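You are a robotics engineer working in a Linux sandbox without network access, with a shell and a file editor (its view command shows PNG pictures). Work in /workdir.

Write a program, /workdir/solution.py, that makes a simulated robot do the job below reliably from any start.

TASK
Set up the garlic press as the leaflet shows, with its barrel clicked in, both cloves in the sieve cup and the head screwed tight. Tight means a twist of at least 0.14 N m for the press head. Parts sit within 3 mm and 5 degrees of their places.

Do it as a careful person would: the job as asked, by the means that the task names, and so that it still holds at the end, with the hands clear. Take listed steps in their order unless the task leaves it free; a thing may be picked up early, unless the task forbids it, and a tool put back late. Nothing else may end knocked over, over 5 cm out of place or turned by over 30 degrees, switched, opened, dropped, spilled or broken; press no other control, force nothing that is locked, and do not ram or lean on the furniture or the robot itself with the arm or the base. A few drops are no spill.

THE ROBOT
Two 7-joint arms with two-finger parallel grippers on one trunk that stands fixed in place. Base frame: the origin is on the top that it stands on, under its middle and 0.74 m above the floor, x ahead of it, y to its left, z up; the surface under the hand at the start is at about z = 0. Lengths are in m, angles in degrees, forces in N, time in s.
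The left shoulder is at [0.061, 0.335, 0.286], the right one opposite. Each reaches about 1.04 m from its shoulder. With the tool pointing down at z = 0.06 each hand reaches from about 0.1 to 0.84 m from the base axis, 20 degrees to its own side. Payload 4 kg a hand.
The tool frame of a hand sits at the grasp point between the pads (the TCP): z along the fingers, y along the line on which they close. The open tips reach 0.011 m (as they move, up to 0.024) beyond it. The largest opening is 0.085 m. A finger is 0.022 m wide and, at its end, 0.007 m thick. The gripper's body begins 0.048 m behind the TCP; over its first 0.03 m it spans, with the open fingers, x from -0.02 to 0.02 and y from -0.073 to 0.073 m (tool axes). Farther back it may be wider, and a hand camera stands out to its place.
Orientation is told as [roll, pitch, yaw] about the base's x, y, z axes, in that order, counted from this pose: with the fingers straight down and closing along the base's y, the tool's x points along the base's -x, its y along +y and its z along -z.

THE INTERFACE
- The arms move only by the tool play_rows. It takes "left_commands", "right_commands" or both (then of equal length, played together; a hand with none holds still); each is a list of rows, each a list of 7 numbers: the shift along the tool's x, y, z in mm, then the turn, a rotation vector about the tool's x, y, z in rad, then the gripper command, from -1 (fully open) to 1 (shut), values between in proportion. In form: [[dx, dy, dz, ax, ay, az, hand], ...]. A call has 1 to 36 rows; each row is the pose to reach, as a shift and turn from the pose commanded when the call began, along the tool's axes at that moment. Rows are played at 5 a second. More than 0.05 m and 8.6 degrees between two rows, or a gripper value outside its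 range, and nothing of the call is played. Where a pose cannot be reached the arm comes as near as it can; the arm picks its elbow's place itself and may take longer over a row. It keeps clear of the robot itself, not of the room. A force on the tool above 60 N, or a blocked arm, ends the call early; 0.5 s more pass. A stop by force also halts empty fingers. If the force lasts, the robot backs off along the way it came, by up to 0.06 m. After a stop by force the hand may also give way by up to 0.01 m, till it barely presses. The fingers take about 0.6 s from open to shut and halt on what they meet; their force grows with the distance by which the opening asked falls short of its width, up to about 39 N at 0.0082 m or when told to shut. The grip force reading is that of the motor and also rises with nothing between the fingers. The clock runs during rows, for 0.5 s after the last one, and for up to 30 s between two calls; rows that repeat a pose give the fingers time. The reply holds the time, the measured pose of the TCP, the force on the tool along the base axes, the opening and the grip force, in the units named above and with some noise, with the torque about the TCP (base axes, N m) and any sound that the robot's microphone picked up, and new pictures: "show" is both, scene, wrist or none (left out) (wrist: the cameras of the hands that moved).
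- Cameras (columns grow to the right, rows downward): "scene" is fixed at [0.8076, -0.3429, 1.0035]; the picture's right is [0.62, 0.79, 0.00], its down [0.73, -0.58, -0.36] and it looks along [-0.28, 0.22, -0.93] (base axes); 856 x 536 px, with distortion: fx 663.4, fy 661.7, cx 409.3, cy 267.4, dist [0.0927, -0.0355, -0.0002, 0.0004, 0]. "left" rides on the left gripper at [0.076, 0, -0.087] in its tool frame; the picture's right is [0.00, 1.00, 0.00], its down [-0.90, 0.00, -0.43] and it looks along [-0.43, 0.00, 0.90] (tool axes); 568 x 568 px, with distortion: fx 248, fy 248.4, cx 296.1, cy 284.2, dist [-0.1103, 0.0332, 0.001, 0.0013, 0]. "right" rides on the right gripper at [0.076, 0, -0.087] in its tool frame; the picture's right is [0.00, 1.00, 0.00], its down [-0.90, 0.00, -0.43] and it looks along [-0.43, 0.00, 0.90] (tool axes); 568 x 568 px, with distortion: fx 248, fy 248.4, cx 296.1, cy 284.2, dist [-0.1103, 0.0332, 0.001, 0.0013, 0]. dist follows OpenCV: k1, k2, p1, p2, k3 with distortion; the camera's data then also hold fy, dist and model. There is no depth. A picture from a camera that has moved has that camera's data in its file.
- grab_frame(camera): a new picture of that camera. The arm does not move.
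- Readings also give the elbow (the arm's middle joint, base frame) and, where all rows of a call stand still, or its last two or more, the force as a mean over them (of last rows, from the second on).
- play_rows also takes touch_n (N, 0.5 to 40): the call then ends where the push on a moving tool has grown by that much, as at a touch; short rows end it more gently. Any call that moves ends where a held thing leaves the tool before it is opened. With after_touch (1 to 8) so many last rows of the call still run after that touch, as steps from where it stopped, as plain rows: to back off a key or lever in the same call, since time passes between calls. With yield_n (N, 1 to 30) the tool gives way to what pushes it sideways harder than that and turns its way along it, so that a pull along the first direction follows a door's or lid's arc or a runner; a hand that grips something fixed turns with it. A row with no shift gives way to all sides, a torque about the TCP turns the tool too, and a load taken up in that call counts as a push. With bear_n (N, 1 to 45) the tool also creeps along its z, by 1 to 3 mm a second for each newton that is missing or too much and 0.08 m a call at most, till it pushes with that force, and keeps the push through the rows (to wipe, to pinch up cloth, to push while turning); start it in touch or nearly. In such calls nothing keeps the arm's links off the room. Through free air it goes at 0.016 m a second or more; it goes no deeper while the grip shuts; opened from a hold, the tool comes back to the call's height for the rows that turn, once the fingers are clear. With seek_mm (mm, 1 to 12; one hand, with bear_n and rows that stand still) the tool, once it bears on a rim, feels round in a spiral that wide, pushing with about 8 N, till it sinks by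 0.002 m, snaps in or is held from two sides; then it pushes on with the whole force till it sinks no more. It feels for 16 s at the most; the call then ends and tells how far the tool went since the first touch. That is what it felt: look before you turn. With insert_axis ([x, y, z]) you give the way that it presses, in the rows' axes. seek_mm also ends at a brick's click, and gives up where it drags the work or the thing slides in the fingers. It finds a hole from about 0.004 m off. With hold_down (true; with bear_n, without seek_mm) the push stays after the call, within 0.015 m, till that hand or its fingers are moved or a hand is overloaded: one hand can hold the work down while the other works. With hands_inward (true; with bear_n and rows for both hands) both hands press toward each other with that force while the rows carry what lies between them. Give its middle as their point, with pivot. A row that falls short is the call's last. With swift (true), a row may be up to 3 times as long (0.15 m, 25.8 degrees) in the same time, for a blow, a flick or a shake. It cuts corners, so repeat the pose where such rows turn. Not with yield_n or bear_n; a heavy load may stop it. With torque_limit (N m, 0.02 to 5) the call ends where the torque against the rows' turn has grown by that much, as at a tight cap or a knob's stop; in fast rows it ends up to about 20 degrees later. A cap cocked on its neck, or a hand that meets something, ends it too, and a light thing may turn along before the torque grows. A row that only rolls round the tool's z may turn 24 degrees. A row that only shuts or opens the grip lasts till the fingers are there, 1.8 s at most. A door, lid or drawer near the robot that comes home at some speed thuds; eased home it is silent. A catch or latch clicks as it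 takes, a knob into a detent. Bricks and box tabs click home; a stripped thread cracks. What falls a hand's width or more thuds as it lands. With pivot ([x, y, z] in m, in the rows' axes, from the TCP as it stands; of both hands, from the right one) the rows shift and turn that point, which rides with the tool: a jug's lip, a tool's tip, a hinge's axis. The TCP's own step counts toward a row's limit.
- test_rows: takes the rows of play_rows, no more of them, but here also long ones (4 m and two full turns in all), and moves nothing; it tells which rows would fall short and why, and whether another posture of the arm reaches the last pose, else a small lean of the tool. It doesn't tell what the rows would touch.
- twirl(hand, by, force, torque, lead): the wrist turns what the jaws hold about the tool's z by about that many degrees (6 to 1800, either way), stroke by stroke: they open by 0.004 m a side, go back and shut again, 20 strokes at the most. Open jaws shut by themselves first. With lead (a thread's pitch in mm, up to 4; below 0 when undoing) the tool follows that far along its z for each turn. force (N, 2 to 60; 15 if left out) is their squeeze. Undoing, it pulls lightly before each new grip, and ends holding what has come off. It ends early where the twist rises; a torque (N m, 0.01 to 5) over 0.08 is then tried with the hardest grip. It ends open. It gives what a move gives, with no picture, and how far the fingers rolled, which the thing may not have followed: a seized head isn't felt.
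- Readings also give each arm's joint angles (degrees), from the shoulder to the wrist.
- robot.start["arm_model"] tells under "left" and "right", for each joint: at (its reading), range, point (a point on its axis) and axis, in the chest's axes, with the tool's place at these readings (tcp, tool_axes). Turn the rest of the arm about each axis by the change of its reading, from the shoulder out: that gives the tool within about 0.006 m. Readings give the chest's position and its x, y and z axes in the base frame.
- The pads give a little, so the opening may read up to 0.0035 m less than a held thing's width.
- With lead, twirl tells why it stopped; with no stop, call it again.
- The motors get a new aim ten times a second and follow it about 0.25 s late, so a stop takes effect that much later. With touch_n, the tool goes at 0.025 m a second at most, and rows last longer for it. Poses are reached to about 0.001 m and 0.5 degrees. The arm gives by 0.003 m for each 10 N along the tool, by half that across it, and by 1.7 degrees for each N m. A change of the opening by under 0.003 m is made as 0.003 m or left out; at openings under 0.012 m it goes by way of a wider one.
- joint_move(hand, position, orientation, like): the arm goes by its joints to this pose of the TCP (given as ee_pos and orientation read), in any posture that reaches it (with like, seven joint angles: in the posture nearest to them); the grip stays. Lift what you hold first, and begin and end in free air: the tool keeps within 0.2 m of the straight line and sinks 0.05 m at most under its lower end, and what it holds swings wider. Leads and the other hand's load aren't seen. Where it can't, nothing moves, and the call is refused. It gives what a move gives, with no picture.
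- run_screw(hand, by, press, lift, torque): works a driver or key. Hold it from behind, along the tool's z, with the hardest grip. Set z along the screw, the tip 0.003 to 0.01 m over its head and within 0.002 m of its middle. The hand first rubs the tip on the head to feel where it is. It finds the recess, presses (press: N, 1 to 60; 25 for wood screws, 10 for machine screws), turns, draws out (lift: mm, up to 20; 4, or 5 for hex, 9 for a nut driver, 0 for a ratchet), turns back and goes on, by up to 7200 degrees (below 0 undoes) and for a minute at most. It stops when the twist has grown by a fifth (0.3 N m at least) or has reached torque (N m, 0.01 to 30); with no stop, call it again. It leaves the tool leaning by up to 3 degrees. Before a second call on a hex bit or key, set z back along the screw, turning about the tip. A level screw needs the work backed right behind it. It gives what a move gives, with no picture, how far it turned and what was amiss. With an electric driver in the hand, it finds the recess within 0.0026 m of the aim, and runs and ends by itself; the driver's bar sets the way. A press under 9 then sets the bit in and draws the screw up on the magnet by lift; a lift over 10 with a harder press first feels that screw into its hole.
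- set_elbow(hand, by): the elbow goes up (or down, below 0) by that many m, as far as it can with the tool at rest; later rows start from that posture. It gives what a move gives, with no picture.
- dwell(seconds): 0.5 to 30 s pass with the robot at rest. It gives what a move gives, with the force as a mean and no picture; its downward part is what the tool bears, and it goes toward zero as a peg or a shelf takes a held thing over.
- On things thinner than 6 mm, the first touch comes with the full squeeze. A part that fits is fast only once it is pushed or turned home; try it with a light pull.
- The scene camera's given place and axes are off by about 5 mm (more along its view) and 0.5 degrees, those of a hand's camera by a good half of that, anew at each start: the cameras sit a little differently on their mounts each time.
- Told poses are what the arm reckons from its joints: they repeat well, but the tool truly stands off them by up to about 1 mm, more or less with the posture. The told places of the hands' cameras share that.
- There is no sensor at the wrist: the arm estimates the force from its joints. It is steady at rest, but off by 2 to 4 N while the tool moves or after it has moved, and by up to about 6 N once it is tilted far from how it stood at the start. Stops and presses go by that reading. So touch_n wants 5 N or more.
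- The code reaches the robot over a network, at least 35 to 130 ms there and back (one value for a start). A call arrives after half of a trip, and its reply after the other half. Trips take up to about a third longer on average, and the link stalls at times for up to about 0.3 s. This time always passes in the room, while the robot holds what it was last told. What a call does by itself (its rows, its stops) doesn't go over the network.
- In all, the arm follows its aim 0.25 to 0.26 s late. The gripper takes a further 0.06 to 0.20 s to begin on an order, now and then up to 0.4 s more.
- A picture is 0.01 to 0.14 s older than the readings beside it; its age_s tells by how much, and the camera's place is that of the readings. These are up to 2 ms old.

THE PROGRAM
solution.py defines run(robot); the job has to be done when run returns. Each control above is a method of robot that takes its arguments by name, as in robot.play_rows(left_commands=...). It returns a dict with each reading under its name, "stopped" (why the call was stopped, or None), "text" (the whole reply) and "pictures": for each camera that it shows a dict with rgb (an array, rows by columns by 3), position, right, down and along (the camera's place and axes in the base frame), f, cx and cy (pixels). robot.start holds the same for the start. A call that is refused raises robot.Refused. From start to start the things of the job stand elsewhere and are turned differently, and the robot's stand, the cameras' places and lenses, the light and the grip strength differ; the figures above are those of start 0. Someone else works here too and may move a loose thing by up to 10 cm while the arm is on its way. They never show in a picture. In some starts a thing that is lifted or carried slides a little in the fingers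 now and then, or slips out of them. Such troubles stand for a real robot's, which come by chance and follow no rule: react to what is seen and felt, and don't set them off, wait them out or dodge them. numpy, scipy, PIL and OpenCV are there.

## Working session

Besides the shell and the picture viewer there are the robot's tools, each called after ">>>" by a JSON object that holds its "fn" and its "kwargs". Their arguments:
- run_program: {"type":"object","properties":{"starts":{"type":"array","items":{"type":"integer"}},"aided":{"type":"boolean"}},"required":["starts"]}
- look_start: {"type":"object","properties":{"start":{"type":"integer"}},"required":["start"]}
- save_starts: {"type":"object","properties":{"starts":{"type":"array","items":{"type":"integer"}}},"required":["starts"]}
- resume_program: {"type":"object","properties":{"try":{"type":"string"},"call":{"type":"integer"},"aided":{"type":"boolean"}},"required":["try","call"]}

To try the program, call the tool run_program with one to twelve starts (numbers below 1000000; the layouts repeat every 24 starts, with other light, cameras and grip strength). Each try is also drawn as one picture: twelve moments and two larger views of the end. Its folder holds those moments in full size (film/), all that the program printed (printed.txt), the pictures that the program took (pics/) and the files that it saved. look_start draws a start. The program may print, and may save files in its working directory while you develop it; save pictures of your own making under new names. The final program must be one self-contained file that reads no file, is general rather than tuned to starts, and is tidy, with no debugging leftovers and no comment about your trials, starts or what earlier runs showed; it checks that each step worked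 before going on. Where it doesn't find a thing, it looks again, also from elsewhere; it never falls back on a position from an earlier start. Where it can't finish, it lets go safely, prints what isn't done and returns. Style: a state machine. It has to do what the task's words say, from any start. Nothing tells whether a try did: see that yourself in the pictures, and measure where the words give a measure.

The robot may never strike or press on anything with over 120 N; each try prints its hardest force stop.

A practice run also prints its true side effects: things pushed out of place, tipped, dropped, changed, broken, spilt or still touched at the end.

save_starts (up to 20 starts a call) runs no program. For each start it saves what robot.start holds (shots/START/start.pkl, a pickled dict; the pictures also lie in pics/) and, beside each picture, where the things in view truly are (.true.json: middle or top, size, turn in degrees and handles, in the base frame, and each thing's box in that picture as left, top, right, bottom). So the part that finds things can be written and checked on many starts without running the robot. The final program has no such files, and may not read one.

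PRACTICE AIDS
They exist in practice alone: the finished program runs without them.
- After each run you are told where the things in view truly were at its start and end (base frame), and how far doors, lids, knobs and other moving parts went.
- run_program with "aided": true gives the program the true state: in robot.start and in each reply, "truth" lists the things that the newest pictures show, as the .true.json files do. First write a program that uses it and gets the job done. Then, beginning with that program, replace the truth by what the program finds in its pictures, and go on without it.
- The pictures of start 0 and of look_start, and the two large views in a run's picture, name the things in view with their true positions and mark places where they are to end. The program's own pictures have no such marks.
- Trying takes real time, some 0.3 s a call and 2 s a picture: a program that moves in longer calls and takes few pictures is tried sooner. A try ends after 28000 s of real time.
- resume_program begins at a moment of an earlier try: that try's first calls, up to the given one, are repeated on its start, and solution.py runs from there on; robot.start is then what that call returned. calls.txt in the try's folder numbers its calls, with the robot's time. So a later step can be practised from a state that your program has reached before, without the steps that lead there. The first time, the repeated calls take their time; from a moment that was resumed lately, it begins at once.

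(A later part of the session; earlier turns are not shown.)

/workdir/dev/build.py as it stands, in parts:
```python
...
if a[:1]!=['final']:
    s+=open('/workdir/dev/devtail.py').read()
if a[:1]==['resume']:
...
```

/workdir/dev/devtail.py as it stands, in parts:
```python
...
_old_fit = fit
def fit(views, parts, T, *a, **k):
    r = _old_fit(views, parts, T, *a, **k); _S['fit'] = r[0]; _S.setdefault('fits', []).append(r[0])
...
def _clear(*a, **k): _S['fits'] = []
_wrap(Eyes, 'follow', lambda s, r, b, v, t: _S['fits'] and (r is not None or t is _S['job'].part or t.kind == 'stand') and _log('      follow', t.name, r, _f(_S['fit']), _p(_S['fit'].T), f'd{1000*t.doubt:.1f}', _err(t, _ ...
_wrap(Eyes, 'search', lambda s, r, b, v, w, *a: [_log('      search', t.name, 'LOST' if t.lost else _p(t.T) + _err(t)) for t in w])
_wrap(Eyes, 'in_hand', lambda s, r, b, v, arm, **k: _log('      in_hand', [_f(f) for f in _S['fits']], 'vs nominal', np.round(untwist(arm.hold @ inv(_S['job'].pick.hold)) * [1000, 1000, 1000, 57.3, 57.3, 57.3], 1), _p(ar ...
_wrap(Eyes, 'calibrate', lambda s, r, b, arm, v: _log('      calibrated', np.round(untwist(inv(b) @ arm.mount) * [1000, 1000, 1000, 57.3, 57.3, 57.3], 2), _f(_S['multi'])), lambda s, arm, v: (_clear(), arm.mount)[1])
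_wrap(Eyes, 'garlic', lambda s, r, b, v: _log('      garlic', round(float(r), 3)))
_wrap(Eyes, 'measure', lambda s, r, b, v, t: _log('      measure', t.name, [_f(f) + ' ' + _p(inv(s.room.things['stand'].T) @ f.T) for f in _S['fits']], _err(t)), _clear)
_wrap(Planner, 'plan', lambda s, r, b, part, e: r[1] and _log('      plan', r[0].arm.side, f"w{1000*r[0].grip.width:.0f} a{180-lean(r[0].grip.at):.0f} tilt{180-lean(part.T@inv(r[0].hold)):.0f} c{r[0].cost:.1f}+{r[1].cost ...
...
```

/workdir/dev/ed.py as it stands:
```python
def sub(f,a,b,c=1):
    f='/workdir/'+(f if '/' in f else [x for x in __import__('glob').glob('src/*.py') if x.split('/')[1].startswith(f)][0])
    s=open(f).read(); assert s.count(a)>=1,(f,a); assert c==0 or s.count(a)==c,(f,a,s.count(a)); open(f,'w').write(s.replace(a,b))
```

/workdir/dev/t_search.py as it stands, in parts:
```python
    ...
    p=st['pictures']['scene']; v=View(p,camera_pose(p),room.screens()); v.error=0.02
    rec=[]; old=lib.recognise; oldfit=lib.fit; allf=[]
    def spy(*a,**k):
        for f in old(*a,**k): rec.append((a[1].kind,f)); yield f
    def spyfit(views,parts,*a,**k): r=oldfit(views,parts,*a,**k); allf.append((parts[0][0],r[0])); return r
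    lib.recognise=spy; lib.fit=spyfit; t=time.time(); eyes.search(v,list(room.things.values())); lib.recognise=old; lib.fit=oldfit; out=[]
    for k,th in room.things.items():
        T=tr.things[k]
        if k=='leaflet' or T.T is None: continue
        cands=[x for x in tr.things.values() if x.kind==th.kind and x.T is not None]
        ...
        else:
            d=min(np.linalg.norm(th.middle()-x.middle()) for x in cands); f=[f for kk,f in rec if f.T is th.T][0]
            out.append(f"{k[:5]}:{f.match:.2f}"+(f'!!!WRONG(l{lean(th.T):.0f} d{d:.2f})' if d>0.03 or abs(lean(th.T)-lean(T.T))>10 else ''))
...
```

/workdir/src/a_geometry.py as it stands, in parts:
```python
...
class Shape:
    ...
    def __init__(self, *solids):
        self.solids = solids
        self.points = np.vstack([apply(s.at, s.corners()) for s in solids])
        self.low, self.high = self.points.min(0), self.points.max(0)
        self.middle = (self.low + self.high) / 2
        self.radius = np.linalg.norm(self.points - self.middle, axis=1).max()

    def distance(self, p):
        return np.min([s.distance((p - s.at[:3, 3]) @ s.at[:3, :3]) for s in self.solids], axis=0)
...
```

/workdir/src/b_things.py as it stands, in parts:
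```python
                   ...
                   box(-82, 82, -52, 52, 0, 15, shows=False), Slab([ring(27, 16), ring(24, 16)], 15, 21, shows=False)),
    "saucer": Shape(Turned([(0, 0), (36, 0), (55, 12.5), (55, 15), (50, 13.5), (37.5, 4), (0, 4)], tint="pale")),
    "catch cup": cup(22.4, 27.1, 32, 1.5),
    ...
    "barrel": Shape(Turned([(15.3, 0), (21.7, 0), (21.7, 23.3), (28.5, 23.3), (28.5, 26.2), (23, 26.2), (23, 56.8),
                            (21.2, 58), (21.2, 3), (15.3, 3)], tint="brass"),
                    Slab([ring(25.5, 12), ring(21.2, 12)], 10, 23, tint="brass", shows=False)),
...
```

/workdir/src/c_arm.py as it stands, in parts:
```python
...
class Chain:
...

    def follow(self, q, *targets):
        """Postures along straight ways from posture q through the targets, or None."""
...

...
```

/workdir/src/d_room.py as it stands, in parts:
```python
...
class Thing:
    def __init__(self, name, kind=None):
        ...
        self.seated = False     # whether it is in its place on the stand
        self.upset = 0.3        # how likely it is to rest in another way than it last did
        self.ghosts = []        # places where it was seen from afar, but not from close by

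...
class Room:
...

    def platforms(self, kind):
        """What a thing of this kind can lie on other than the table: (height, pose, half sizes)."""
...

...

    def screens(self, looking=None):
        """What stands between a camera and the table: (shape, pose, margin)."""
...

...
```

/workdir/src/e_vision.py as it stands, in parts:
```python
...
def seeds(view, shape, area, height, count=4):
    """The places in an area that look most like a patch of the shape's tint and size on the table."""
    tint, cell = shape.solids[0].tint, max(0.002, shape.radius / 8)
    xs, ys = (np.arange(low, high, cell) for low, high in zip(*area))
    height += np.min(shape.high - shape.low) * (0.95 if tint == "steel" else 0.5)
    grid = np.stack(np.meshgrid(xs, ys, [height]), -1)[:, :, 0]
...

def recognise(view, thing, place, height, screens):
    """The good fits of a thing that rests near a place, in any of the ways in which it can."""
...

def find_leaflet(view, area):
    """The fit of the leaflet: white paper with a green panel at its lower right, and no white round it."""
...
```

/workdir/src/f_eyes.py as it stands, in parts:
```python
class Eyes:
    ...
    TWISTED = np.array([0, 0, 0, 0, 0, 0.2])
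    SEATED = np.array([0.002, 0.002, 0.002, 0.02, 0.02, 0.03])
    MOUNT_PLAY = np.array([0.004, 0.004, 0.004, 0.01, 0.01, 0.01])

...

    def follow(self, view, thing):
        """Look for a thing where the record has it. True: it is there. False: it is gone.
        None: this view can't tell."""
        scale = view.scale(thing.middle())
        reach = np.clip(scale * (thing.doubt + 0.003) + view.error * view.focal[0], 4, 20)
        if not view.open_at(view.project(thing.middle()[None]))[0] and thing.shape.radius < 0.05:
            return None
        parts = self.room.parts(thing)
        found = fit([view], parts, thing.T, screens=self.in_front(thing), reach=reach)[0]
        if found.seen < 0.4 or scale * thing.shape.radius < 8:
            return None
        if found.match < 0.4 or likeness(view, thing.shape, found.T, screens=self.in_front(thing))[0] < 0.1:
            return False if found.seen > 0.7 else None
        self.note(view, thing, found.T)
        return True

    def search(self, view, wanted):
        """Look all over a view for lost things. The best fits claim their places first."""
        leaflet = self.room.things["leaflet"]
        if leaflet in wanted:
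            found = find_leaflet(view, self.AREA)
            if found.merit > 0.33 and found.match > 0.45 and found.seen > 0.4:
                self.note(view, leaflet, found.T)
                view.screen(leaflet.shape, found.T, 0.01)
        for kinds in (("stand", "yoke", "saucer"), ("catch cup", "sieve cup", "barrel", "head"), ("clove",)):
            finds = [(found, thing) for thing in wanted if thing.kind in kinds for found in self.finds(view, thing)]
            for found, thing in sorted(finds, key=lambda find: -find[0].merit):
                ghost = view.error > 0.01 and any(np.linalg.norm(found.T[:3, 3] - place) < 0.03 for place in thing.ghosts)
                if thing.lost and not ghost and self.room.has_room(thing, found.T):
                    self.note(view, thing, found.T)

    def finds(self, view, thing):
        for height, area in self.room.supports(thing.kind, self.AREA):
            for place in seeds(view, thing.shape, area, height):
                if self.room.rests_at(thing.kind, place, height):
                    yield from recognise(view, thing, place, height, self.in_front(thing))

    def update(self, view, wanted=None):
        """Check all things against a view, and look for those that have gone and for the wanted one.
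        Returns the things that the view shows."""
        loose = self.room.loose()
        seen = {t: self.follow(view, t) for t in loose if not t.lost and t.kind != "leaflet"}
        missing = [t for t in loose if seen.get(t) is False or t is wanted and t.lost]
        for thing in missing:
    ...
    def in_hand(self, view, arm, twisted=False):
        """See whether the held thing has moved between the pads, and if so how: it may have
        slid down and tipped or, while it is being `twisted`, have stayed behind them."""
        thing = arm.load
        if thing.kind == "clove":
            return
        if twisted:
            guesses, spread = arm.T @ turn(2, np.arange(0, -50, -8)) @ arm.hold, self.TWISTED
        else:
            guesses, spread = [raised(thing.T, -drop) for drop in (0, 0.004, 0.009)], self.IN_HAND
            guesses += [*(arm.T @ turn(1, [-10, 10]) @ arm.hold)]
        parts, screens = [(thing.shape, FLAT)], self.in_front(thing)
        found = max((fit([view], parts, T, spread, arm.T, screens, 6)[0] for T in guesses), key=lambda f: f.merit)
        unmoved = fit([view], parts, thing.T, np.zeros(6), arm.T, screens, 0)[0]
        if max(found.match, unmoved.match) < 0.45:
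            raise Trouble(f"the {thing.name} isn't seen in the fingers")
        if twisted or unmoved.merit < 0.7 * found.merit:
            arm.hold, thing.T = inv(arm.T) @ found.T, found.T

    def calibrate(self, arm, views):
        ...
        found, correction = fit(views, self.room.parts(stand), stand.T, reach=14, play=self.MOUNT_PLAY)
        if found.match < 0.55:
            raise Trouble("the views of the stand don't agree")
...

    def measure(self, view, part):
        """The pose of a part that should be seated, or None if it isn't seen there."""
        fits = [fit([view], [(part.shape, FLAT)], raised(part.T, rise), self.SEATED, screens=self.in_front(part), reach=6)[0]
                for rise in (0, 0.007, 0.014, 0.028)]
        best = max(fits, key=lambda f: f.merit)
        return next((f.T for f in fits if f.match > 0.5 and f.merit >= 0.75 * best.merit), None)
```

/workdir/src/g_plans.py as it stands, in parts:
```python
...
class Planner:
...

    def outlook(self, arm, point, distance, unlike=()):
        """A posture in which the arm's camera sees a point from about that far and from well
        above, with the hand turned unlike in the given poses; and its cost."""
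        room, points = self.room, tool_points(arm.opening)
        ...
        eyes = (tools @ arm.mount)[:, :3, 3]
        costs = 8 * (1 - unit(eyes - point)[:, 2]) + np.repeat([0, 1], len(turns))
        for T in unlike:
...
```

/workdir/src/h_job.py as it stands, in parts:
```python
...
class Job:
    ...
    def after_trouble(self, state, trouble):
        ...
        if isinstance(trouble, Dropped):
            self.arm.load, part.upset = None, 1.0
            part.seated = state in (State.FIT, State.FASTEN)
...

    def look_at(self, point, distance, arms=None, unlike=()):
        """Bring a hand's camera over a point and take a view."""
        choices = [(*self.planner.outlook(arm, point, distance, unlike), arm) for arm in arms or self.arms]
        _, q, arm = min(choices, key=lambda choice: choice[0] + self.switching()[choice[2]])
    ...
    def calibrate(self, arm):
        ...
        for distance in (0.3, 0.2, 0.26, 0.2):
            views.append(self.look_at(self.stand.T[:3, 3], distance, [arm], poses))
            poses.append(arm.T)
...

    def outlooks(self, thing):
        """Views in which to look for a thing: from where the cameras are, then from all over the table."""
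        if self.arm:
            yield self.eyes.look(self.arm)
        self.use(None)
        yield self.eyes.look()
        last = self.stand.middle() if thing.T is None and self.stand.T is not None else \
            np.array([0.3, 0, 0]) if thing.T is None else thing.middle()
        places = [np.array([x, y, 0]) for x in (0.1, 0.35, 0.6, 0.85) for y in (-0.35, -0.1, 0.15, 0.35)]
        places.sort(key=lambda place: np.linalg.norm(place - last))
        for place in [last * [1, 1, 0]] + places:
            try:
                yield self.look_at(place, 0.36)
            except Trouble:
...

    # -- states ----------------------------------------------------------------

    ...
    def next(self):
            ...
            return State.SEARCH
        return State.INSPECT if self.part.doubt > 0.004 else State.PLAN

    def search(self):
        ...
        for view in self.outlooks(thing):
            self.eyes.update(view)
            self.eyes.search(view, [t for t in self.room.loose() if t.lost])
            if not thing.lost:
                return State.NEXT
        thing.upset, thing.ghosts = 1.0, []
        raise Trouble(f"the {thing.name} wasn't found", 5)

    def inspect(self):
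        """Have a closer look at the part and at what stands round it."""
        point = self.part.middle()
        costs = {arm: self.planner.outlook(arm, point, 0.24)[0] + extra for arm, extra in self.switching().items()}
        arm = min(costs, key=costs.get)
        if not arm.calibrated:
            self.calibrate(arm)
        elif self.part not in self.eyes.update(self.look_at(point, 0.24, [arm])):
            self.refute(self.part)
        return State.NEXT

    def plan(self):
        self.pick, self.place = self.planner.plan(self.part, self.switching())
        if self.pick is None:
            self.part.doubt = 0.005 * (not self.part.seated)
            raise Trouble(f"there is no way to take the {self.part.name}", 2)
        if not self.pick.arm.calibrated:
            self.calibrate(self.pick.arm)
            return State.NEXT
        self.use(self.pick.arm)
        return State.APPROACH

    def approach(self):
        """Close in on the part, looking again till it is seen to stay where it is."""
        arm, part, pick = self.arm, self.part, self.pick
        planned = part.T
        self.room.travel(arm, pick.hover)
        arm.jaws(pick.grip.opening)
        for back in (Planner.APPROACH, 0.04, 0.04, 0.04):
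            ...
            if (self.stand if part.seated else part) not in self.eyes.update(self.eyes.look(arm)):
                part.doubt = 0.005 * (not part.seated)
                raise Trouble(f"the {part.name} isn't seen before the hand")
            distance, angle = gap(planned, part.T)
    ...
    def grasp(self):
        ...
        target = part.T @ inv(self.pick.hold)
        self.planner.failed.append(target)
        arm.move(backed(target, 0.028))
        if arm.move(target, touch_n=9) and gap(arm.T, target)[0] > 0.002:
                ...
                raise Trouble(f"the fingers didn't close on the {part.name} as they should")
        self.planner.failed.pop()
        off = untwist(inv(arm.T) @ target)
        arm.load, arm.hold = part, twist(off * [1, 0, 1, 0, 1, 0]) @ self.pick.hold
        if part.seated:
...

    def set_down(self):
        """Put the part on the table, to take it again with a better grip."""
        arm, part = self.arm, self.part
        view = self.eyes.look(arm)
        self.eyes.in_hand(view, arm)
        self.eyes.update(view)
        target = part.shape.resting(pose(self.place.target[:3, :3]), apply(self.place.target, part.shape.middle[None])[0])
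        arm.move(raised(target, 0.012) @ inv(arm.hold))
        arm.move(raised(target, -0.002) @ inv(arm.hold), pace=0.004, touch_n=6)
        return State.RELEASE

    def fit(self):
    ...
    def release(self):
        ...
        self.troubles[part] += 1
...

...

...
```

View /workdir/tmp/m.png

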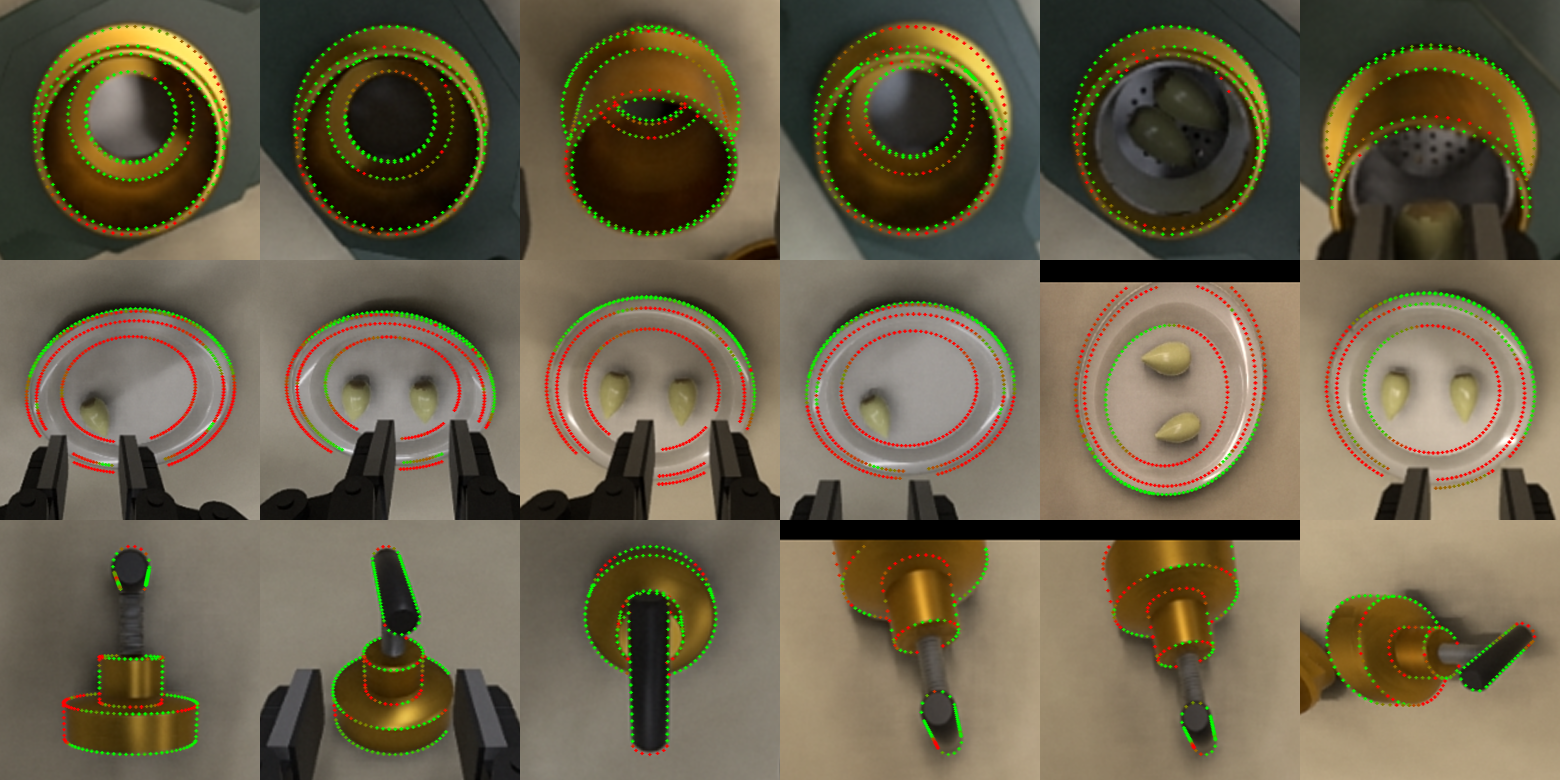

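```bash
cd /workdir; cat > dev/t_sau.py <<'EOF'
from data import *
RUNS=['28_0','28_2','28_5','20','22']
def mk(r1,z1,r2,z2): return Shape(Turned([(0,0),(36,0),(r1,z1),(r2,z2),(50,13.5),(37.5,4),(0,4)],tint='pale'))
D=[]
for tag,v,room,eyes,th,T in cases(RUNS,['saucer']):
    e,d=elev(v,T); sc=eyes.in_front(th)
    if d>0.35 or outline(v,[(th.shape,FLAT)],T,sc)[2]<0.6: continue
    v.tints=v.table=None; D.append((tag,v,shift(*T[:2,3]),[s for s in sc if np.linalg.norm((s[1]-T)[:2,3])<0.1]))
D=D[::2]
for x in [(55,12.5,55,15),(54.5,12.5,54.5,14),(54,12.5,54,15),(54,12.5,54,14),(53.5,12.5,53.5,14),(54.5,12.5,52.5,15),(54,12.5,52.5,14.5),(54,11,52.5,14),(53,12.5,53,15)]:
    sh=mk(*x); F=[(fit([v],[(sh,FLAT)],T,screens=sc,reach=3)[0],T) for tag,v,T,sc in D]
    print(x,np.round(np.percentile([f.match for f,T in F],[0,50]),2),np.round(np.percentile([1000*np.linalg.norm((f.T-T)[:2,3]) for f,T in F],[50,90]),1),flush=True)
EOF
cd dev; python t_sau.py
```

```text
(55, 12.5, 55, 15) [0.48 0.53] [1.  1.4]
(54.5, 12.5, 54.5, 14) [0.57 0.68] [1.6 1.8]
(54, 12.5, 54, 15) [0.6  0.69] [2.2 2.5]
(54, 12.5, 54, 14) [0.66 0.71] [2.2 2.5]
(53.5, 12.5, 53.5, 14) [0.5  0.79] [2.7 3.2]
(54.5, 12.5, 52.5, 15) [0.64 0.71] [1.6 1.9]
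(54, 12.5, 52.5, 14.5) [0.72 0.8 ] [2.2 2.6]
(54, 11, 52.5, 14) [0.68 0.78] [1.5 1.9]
(53, 12.5, 53, 15) [0.24 0.75] [3.1 3.9]
```

```bash
cd /workdir/dev; sed -i '/^for x in \[(55/,$d' t_sau.py; cat >> t_sau.py <<'EOF'
def ev(x):
    sh=mk(*x); F=[(fit([v],[(sh,FLAT)],T,screens=sc,reach=3)[0],T) for tag,v,T,sc in D]
    return np.mean([f.match for f,T in F]),np.mean([1000*np.linalg.norm((f.T-T)[:2,3]) for f,T in F])
for x in [(54.5,10,54,12),(55,9,54.5,11),(54,9,53.5,12),(54,10,52,14),(55,10,53,13),(54.5,11,53,13.5),(53.5,8,53.5,12),(54.5,11.5,54,13)]:
    print(x,np.round(ev(x),2),flush=True)
EOF
python t_sau.py
```

```text
(54.5, 10, 54, 12) [0.75 0.67]
(55, 9, 54.5, 11) [0.73 1.14]
(54, 9, 53.5, 12) [0.74 0.99]
(54, 10, 52, 14) [0.74 0.99]
(55, 10, 53, 13) [0.74 0.83]
(54.5, 11, 53, 13.5) [0.77 0.89]
(53.5, 8, 53.5, 12) [0.71 1.22]
(54.5, 11.5, 54, 13) [0.74 1.07]
```

```bash
cd /workdir; cat > tmp/e3.py <<'EOF'
import sys; sys.path.insert(0,'dev')
from ed import sub
def cut(f,a,b,new):
    import glob
    p=[x for x in glob.glob('src/*.py') if x.split('/')[1].startswith(f)][0]; s=open(p).read(); i=s.index(a); j=s.index(b,i) if b else len(s); open(p,'w').write(s[:i]+new+s[j:])
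sub('b','''[(0, 0), (36, 0), (55, 12.5), (55, 15), (50, 13.5), (37.5, 4), (0, 4)], tint="pale")),''','''[(0, 0), (36, 0), (54.5, 10.3), (54, 12.5), (51.5, 15), (49.5, 13.5), (37.5, 4), (0, 4)],
                           tint="pale")),''')
sub('b','''(21.2, 3), (15.3, 3)], tint="brass"),''','''(21.2, 3), (15.3, 3)], tint="brass", creases=True),''')
sub('a','''        self.solids = solids
''','''        self.solids, self.tint = solids, solids[0].tint
''')
sub('e','shape.solids[0].tint','shape.tint',0)
sub('a','''        self.radius = np.linalg.norm(self.points - self.middle, axis=1).max()
''','''        self.radius = np.linalg.norm(self.points - self.middle, axis=1).max()
        self.thickness = np.min(self.high - self.low)
''')
sub('e','np.min(shape.high - shape.low) *','shape.thickness *')
cut('e','def recognise(','def find_leaflet(','''def guesses(view, kind, place, height, screens):
    """The likeliest rough poses of a thing of this kind that rests near a place."""
    shape = SHAPES[kind]
    step = max(shape.radius / 14, 1.2 / view.scale(place))
    offsets = step * np.arange(-round(0.6 * shape.radius / step), round(0.6 * shape.radius / step) + 1)
    shifts = np.stack(np.meshgrid(offsets, offsets, [0]), -1).reshape(-1, 3)
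    grain = view.grain(round(1.5 * step * view.scale(place)))
    found = []
    for R, period in RESTS[kind]:
        tries = []
        for yaw in np.arange(0, max(period, 1), 10 if shape.radius > 0.06 else 15):
            T = shape.resting(turn(2, yaw) @ R, place, height)
            points, directions = shape.edges(apply(inv(T), view.T[None, :3, 3])[0], 2 * step)
            points = apply(T, points)
            normals = view.across(points, directions @ T[:3, :3].T)[1]
            along = np.sum(sample(grain, view.project(points + shifts[:, None])) * doubled(normals), 2)
            shown = view.shows(points, screens)
            score = along @ shown / max(shown.sum(), 0.6 * len(points)) * (0.1 + likeness(view, shape, T, shifts))
            tries.append((score.max(), shift(*shifts[score.argmax()]) @ T))
        found += sorted(tries, key=lambda t: -t[0])[:2]
    return [T for score, T in found if score > max(0.02, 0.4 * max(t[0] for t in found))]


''')
sub('d','''        self.upset = 0.3        # how likely it is to rest in another way than it last did
''','''        self.rest = lean(RESTS.get(self.kind, [[FLAT]])[0][0])      # how it leant when it was last inspected
        self.upset = False      # whether it may have fallen since
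''')
cut('d','    def platforms(','    def screens(','''    def platforms(self, thing):
        """What a thing can lie on other than the table: (height, pose, half sizes)."""
        stand, saucer, yoke = (self.things[name] for name in ("stand", "saucer", "yoke"))
        found = []
        if not saucer.lost and (thing.kind == "clove" or thing.upset):
            found.append((0.004, saucer.T, (0.045, 0.045)))
        if not stand.lost and thing.upset:
            found += [(0.015, stand.T, (0.085, 0.055))] + [(0.08, yoke.T, (0.07, 0.035))] * yoke.seated
        return found

    def supports(self, thing, area):
        """The heights and areas where a thing may lie."""
        return [(0.0, area)] + [(height, T[:2, 3] + np.outer((-1, 1), (1, 1)) * np.hypot(*half))
                                for height, T, half in self.platforms(thing)]

    def rests_at(self, thing, place, height):
        """Whether there is something at that height under a place."""
        under = [h for h, T, half in self.platforms(thing) if np.all(np.abs(apply(inv(T), place[None])[0, :2]) < half)]
        return height in under or not under and height == 0

    def has_room(self, thing, T):
        """Whether a thing could be at a pose: not going through another, nor where its like is known to be."""
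        shape, others = thing.shape, [t for t in self.known((thing,)) if not t.lost]
        points, middle = apply(T, shape.skin(0.009)), apply(T, shape.middle[None])[0]
        return (all(np.mean(distances(t.shape, t.T, points) < -0.002) < 0.1 for t in others) and
                all(np.linalg.norm(middle - t.middle()) > (shape.thickness + t.shape.thickness) / 4
                    for t in others if t.shape.tint == shape.tint))

''')
cut('f','    def follow(','    def update(','''    def follow(self, view, thing):
        """Look for a thing where the record has it. True: it is there. False: it is gone.
        None: this view can't tell."""
        scale, screens = view.scale(thing.middle()), self.in_front(thing)
        if scale * thing.shape.radius < 8 or thing.shape.radius < 0.05 and not view.shows(thing.middle()[None])[0]:
            return None
        reach = np.clip(scale * (thing.doubt + 0.003) + view.error * view.focal[0], 4, 20)
        found = fit([view], self.room.parts(thing), thing.T, screens=screens, reach=reach)[0]
        if found.seen < 0.4:
            return None
        if found.match < 0.43 or likeness(view, thing.shape, found.T, screens=screens)[0] < 0.15:
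            return False if found.seen > 0.7 else None
        self.note(view, thing, found.T)
        return True

    def search(self, view, wanted):
        """Look all over a view for lost things. The best fits claim their places first."""
        leaflet = self.room.things["leaflet"]
        if leaflet in wanted:
            found = find_leaflet(view, self.AREA)
            if found.merit > 0.33 and found.match > 0.4 and found.seen > 0.4:
                self.note(view, leaflet, found.T)
                view.screen(leaflet.shape, found.T, 0.01)
        for tints in (("green", "pale"), ("steel", "brass"), ("garlic",)):
            finds = [(*find, thing) for thing in wanted if thing.shape.tint in tints for find in self.finds(view, thing)]
            for _, T, thing in sorted(finds, key=lambda find: -find[0]):
                ghost = view.error > 0.01 and any(np.linalg.norm(T[:3, 3] - place) < 0.03 for place in thing.ghosts)
                if thing.lost and not ghost and self.room.has_room(thing, T):
                    self.note(view, thing, T)

    def finds(self, view, thing):
        """The poses at which a view may show a thing, each after its merit. One that has fallen
        may rest in any way, also askew on something."""
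        screens, askew = self.in_front(thing), thing.upset and view.error < 0.01
        starts = [T for height, area in self.room.supports(thing, self.AREA) for place in seeds(view, thing.shape, area, height)
                  if self.room.rests_at(thing, place, height) for T in guesses(view, thing.kind, place, height, screens)]
        if askew and thing.T is not None:
            starts += [raised(thing.T, rise) for rise in (0, 0.007, 0.014, 0.028)]
        for T in starts:
            for spread, prior in [(ON_TABLE, 1.0)] + [(self.ASKEW, 0.6)] * askew:
                reach = max(3, view.scale(T[:3, 3]) * thing.shape.radius / 7)
                found = fit([view], [(thing.shape, FLAT)], T, spread, screens=screens, reach=reach)[0]
                if found.match > 0.48 and found.seen > 0.45:
                    alike = likeness(view, thing.shape, found.T, screens=screens)[0]
                    prior *= 1.0 if thing.upset or abs(lean(T) - thing.rest) < 8 else 0.3
                    if alike > 0.2:
                        yield prior * found.match ** 2 * alike ** 0.5, found.T

''')
sub('f','''        missing = [t for t in loose if seen.get(t) is False or t is wanted and t.lost]''','''        missing = [t for t in loose if seen.get(t) is False or t is wanted]''')
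sub('f','''        """Check all things against a view, and look for those that have gone and for the wanted one.
        Returns the things that the view shows."""
        loose = self.room.loose()
        seen = {t: self.follow(view, t) for t in loose if not t.lost and t.kind != "leaflet"}''','''        """Check all things against a view; look anew for those that have gone and for the wanted one.
        Returns the things that the view shows."""
        loose = self.room.loose()
        seen = {t: self.follow(view, t) for t in loose if not t.lost and t is not wanted and t.kind != "leaflet"}''')
sub('f','''    SEATED = np.array([0.002, 0.002, 0.002, 0.02, 0.02, 0.03])
''','''    ASKEW = np.array([0.01, 0.01, 0.005, 0.2, 0.2, 0.3])
''')
sub('f','''        """See whether the held thing has moved between the pads, and if so how: it may have
        slid down and tipped or, while it is being `twisted`, have stayed behind them."""
        thing = arm.load
        if thing.kind == "clove":
            return
''','''        """Whether the held thing is seen between the pads. Notes if it has slid down and tipped
        there or, while it is being `twisted`, has stayed behind them."""
        thing = arm.load
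        if thing.kind == "clove":
            return True
''')
sub('f','''            guesses, spread = arm.T @ turn''','''            starts, spread = arm.T @ turn''')
sub('f','''            guesses, spread = [raised''','''            starts, spread = [raised''')
sub('f','''            guesses += [*''','''            starts += [*''')
sub('f','''for T in guesses), key''','''for T in starts), key''')
sub('f','''        if max(found.match, unmoved.match) < 0.45:
            raise Trouble(f"the {thing.name} isn't seen in the fingers")
        if twisted or unmoved.merit < 0.7 * found.merit:
            arm.hold, thing.T = inv(arm.T) @ found.T, found.T
''','''        seen = max(found.match, unmoved.match) > 0.38
        if seen and (twisted or unmoved.merit < 0.7 * found.merit):
            arm.hold, thing.T = inv(arm.T) @ found.T, found.T
        return seen
''')
sub('f','if found.match < 0.55:','if found.match < 0.5:')
cut('f','    def measure(',None,'''    def measure(self, view, part):
        """How far (x, y, z) from its recorded pose a seated part is seen, or None if it isn't."""
        found = fit([view], [(part.shape, FLAT)], part.T, screens=self.in_front(part), reach=5)[0]
        return (found.T - part.T)[:3, 3] if found.match > 0.43 and gap(found.T, part.T)[1] < 10 else None
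''')
# ---- planner
sub('g','''    def outlook(self, arm, point, distance, unlike=()):
        """A posture in which the arm's camera sees a point from about that far and from well
        above, with the hand turned unlike in the given poses; and its cost."""''','''    def outlook(self, arm, point, distance, slant=0, unlike=()):
        """A posture in which the arm's camera sees a point from about that far and at about that
        slant from above, with the hand turned unlike in the given poses; and its cost."""''')
sub('g','''        costs = 8 * (1 - unit(eyes - point)[:, 2]) + np.repeat''','''        costs = ((np.degrees(np.arccos(unit(eyes - point)[:, 2])) - slant) / 25) ** 2 + np.repeat''')
# ---- job
sub('h','''            self.arm.load, part.upset = None, 1.0''','''            self.arm.load, part.upset = None, True''')
sub('h','''    def look_at(self, point, distance, arms=None, unlike=()):''','''    def look_at(self, point, distance, arms=None, **how):''')
sub('h','self.planner.outlook(arm, point, distance, unlike)','self.planner.outlook(arm, point, distance, **how)')
sub('h','distance, [arm], poses))','distance, [arm], unlike=poses))')
cut('h','    def outlooks(','    # -- states','''    def outlooks(self, thing):
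        """Views in which to look for a thing: of where it last was, of the whole scene, then of each part of the table."""
        last = next((t.middle() for t in (thing, self.stand) if t.T is not None), np.array([0.3, 0, 0]))
        places = [np.array([x, y, 0]) for x in (0.1, 0.35, 0.6, 0.85) for y in (-0.35, -0.1, 0.15, 0.35)]
        places.sort(key=lambda place: np.linalg.norm(place - last))
        for place in [last] * (thing.T is not None) + [None] + places:
            if place is None:
                self.use(None)
                yield self.eyes.look()
            elif any(self.planner.outlook(arm, place, 0.33)[1] is not None for arm in self.arms):
                yield self.look_at(place, 0.33)

''')
sub('h','''        return State.INSPECT if self.part.doubt > 0.004 else State.PLAN''','''        return State.PLAN if self.part.seated else State.INSPECT''')
sub('h','''            self.eyes.update(view)
            self.eyes.search(view, [t for t in self.room.loose() if t.lost])
            if not thing.lost:
                return State.NEXT
        thing.upset, thing.ghosts = 1.0, []''','''            self.eyes.update(view, thing)
            if not thing.lost:
                self.eyes.search(view, [t for t in self.room.loose() if t.lost])
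                return State.NEXT
        thing.upset, thing.ghosts = thing is self.part, []''')
cut('h','    def inspect(','    def approach(','''    def inspect(self):
        """Have a closer look at how the part rests, and at what stands round it."""
        part, point = self.part, self.part.middle()
        costs = {arm: self.planner.outlook(arm, point, 0.22, 15)[0] + extra for arm, extra in self.switching().items()}
        arm = min(costs, key=costs.get)
        if not arm.calibrated:
            self.calibrate(arm)
        if part not in self.eyes.update(self.look_at(point, 0.22, [arm], slant=15), part):
            self.refute(part)
        part.rest = lean(part.T)
        if part.upset and gap(part.T, self.seat(self.home()))[0] < 0.004 and part.kind != "head":
            part.seated = True
            return State.CHECK
        return State.NEXT if np.linalg.norm(part.middle() - point) > 0.04 else State.PLAN

    def plan(self):
        self.pick, self.place = self.planner.plan(self.part, self.switching())
        if self.pick is None:
            raise Trouble(f"there is no way to take the {self.part.name}", 2)
        if not self.pick.arm.calibrated:
            self.calibrate(self.pick.arm)
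            return State.NEXT
        self.use(self.pick.arm)
        return State.APPROACH

''')
sub('h','''        planned = part.T
        self.room.travel''','''        planned = part.T
        self.planner.failed.append(planned @ inv(pick.hold))
        self.room.travel''')
sub('h','''                part.doubt = 0.005 * (not part.seated)
''','')
sub('h','''        self.planner.failed.append(target)
''','')
sub('h','''        self.planner.failed.pop()
''','''        self.planner.failed.pop()
        part.upset = False
''')
cut('h','    def set_down(','    def fit(','''    def set_down(self):
        """Put the part on the table, to take it again with a better grip."""
        arm, part = self.arm, self.part
        view = self.eyes.look(arm)
        part.upset = not self.eyes.in_hand(view, arm)
        self.eyes.update(view)
        target = part.shape.resting(pose(self.place.target[:3, :3]), apply(self.place.target, part.shape.middle[None])[0])
        if not arm.move(raised(target, 0.012) @ inv(arm.hold), touch_n=10):
            arm.move(raised(target, -0.002) @ inv(arm.hold), pace=0.004, touch_n=6)
        return State.RELEASE

''')
sub('h','''        self.room.put(part, settled(part.shape, part.T), 0.008)
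        self.eyes.update(self.eyes.look(arm))
''','''        self.room.put(part, settled(part.shape, part.T), 0.008)
        part.rest = lean(part.T)
''')
cut('h','    def check(','    def recover(','''    def check(self):
        """See that the part sits where it should."""
        part = self.part
        self.room.put(part, self.seat(self.home()), 0.0)
        self.arm.jaws(WIDE)
        view = self.look_at(part.middle(), 0.2, [self.arm], slant=0 if part.kind == "clove" else 22)
        if self.stand not in self.eyes.update(view):
            raise Trouble("the stand isn't seen under the hand")
        if part.kind == "clove":
            before, self.garlic = self.garlic, self.eyes.garlic(view)
            part.seated = self.garlic > before + 0.04
        else:
            off = self.eyes.measure(view, part)
            part.seated = off is not None and np.linalg.norm(off) < 0.003
        if not part.seated:
            part.lost, part.upset, self.turned, self.tight = True, True, 0.0, False
            raise Trouble(f"the {part.name} doesn't sit where it should")
        return State.NEXT

''')
sub('h','''            self.eyes.in_hand(view, arm)
            if self.stand not in''','''            if not self.eyes.in_hand(view, arm):
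                raise Trouble(f"the {self.part.name} isn't seen in the fingers")
            if self.stand not in''')
sub('h','''            self.eyes.in_hand(self.eyes.look(arm), arm, twisted=True)
''','''            if not self.eyes.in_hand(self.eyes.look(arm), arm, twisted=True):
                raise Trouble("the head isn't seen in the fingers")
''')
sub('dev/devtail.py',"""(r is not None or t is _S['job'].part or t.kind == 'stand')""","""(r is False or t is _S['job'].part or t.kind == 'stand')""")
sub('dev/devtail.py',"""[_f(f) + ' ' + _p(inv(s.room.things['stand'].T) @ f.T) for f in _S['fits']]""","""[_f(f) + ' ' + _p(inv(t.T) @ f.T) for f in _S['fits']]""")
sub('dev/devtail.py',"""'LOST' if t.lost else _p(t.T) + _err(t)) for t in w])""","""'LOST' if t.lost else ''.join(_f(f) for f in _S['fits'] if f.T is t.T) + ' ' + _p(t.T) + _err(t)) for t in w], _clear)""")
sub('dev/devtail.py',"""[_f(f) for f in _S['fits']], 'vs nominal'""","""r, _f(max(_S['fits'][:-1], key=lambda f: f.merit)), _f(_S['fits'][-1]), 'vs nominal'""")
sub('dev/devtail.py',"""lambda s, r, b, v, arm, **k: _log('      in_hand',""","""lambda s, r, b, v, arm, **k: _S['fits'] and _log('      in_hand',""")
sub('dev/t_search.py',"""    rec=[]; old=lib.recognise; oldfit=lib.fit; allf=[]
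    def spy(*a,**k):
        for f in old(*a,**k): rec.append((a[1].kind,f)); yield f
""","""    oldfit=lib.fit; allf=[]
""")
sub('dev/t_search.py',"lib.recognise=spy; ","")
sub('dev/t_search.py',"lib.recognise=old; ","")
sub('dev/t_search.py',"for kk,f in rec if f.T is th.T","for kk,f in allf if f.T is th.T")
sub('dev/t_search.py',"        if k=='leaflet' or T.T is None: continue","        if k=='leaflet': out.append('leaf:-' if th.lost else f'leaf:{allf[0][1].match:.2f}'); continue\n        if T.T is None: continue")
EOF
python tmp/e3.py; python dev/build.py; cd dev; export OMP_NUM_THREADS=1 OPENBLAS_NUM_THREADS=1; (python t_search.py $(seq 0 19) > ../tmp/s1.txt 2>&1 &  python t_search.py $(seq 20 39) > ../tmp/s2.txt 2>&1; wait); cat ../tmp/s1.txt ../tmp/s2.txt | sed -E 's/[a-z]+:(0\.[6-9][0-9]|1.00) //g'
```

```text
2038 lines
0 head:0.58 23s
1 16s
2 head:- secon:0.57 17s
3 secon:0.57 18s
4 20s
5 18s
6 first:0.59 17s
7 21s
8 sauce:-(m0.97 s0.43 a0.63) head:0.57 secon:- 17s
9 leaf:0.55 secon:0.59 25s
10 21s
11 head:0.55 20s
12 22s
13 22s
14 head:0.58 18s
15 head:0.56 18s
16 catch:- 15s
17 catch:- head:0.52 secon:-(m0.88 s0.38 a0.32) 20s
18 23s
19 18s
20 sauce:- first:- secon:- 18s
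21 20s
22 21s
23 20s
24 stand:-(m0.95 s0.25 a0.58) sauce:-(m0.91 s0.42 a0.47) first:0.57 secon:-(m0.00 s0.00 a0.71) 19s
25 head:-(m0.31 s1.00 a0.37) 16s
26 head:- 17s
27 22s
28 sieve:- head:- 18s
29 barre:-(m0.39 s0.77 a0.43) sieve:0.51!!!WRONG(l90 d0.02) 29s
30 18s
31 24s
32 first:0.55 secon:0.52 20s
33 secon:0.59 20s
34 head:0.52 19s
35 21s
36 stand:- sieve:- 25s
37 21s
38 catch:0.58!!!WRONG(l180 d0.01) head:0.56 18s
39 head:0.58 18s
```

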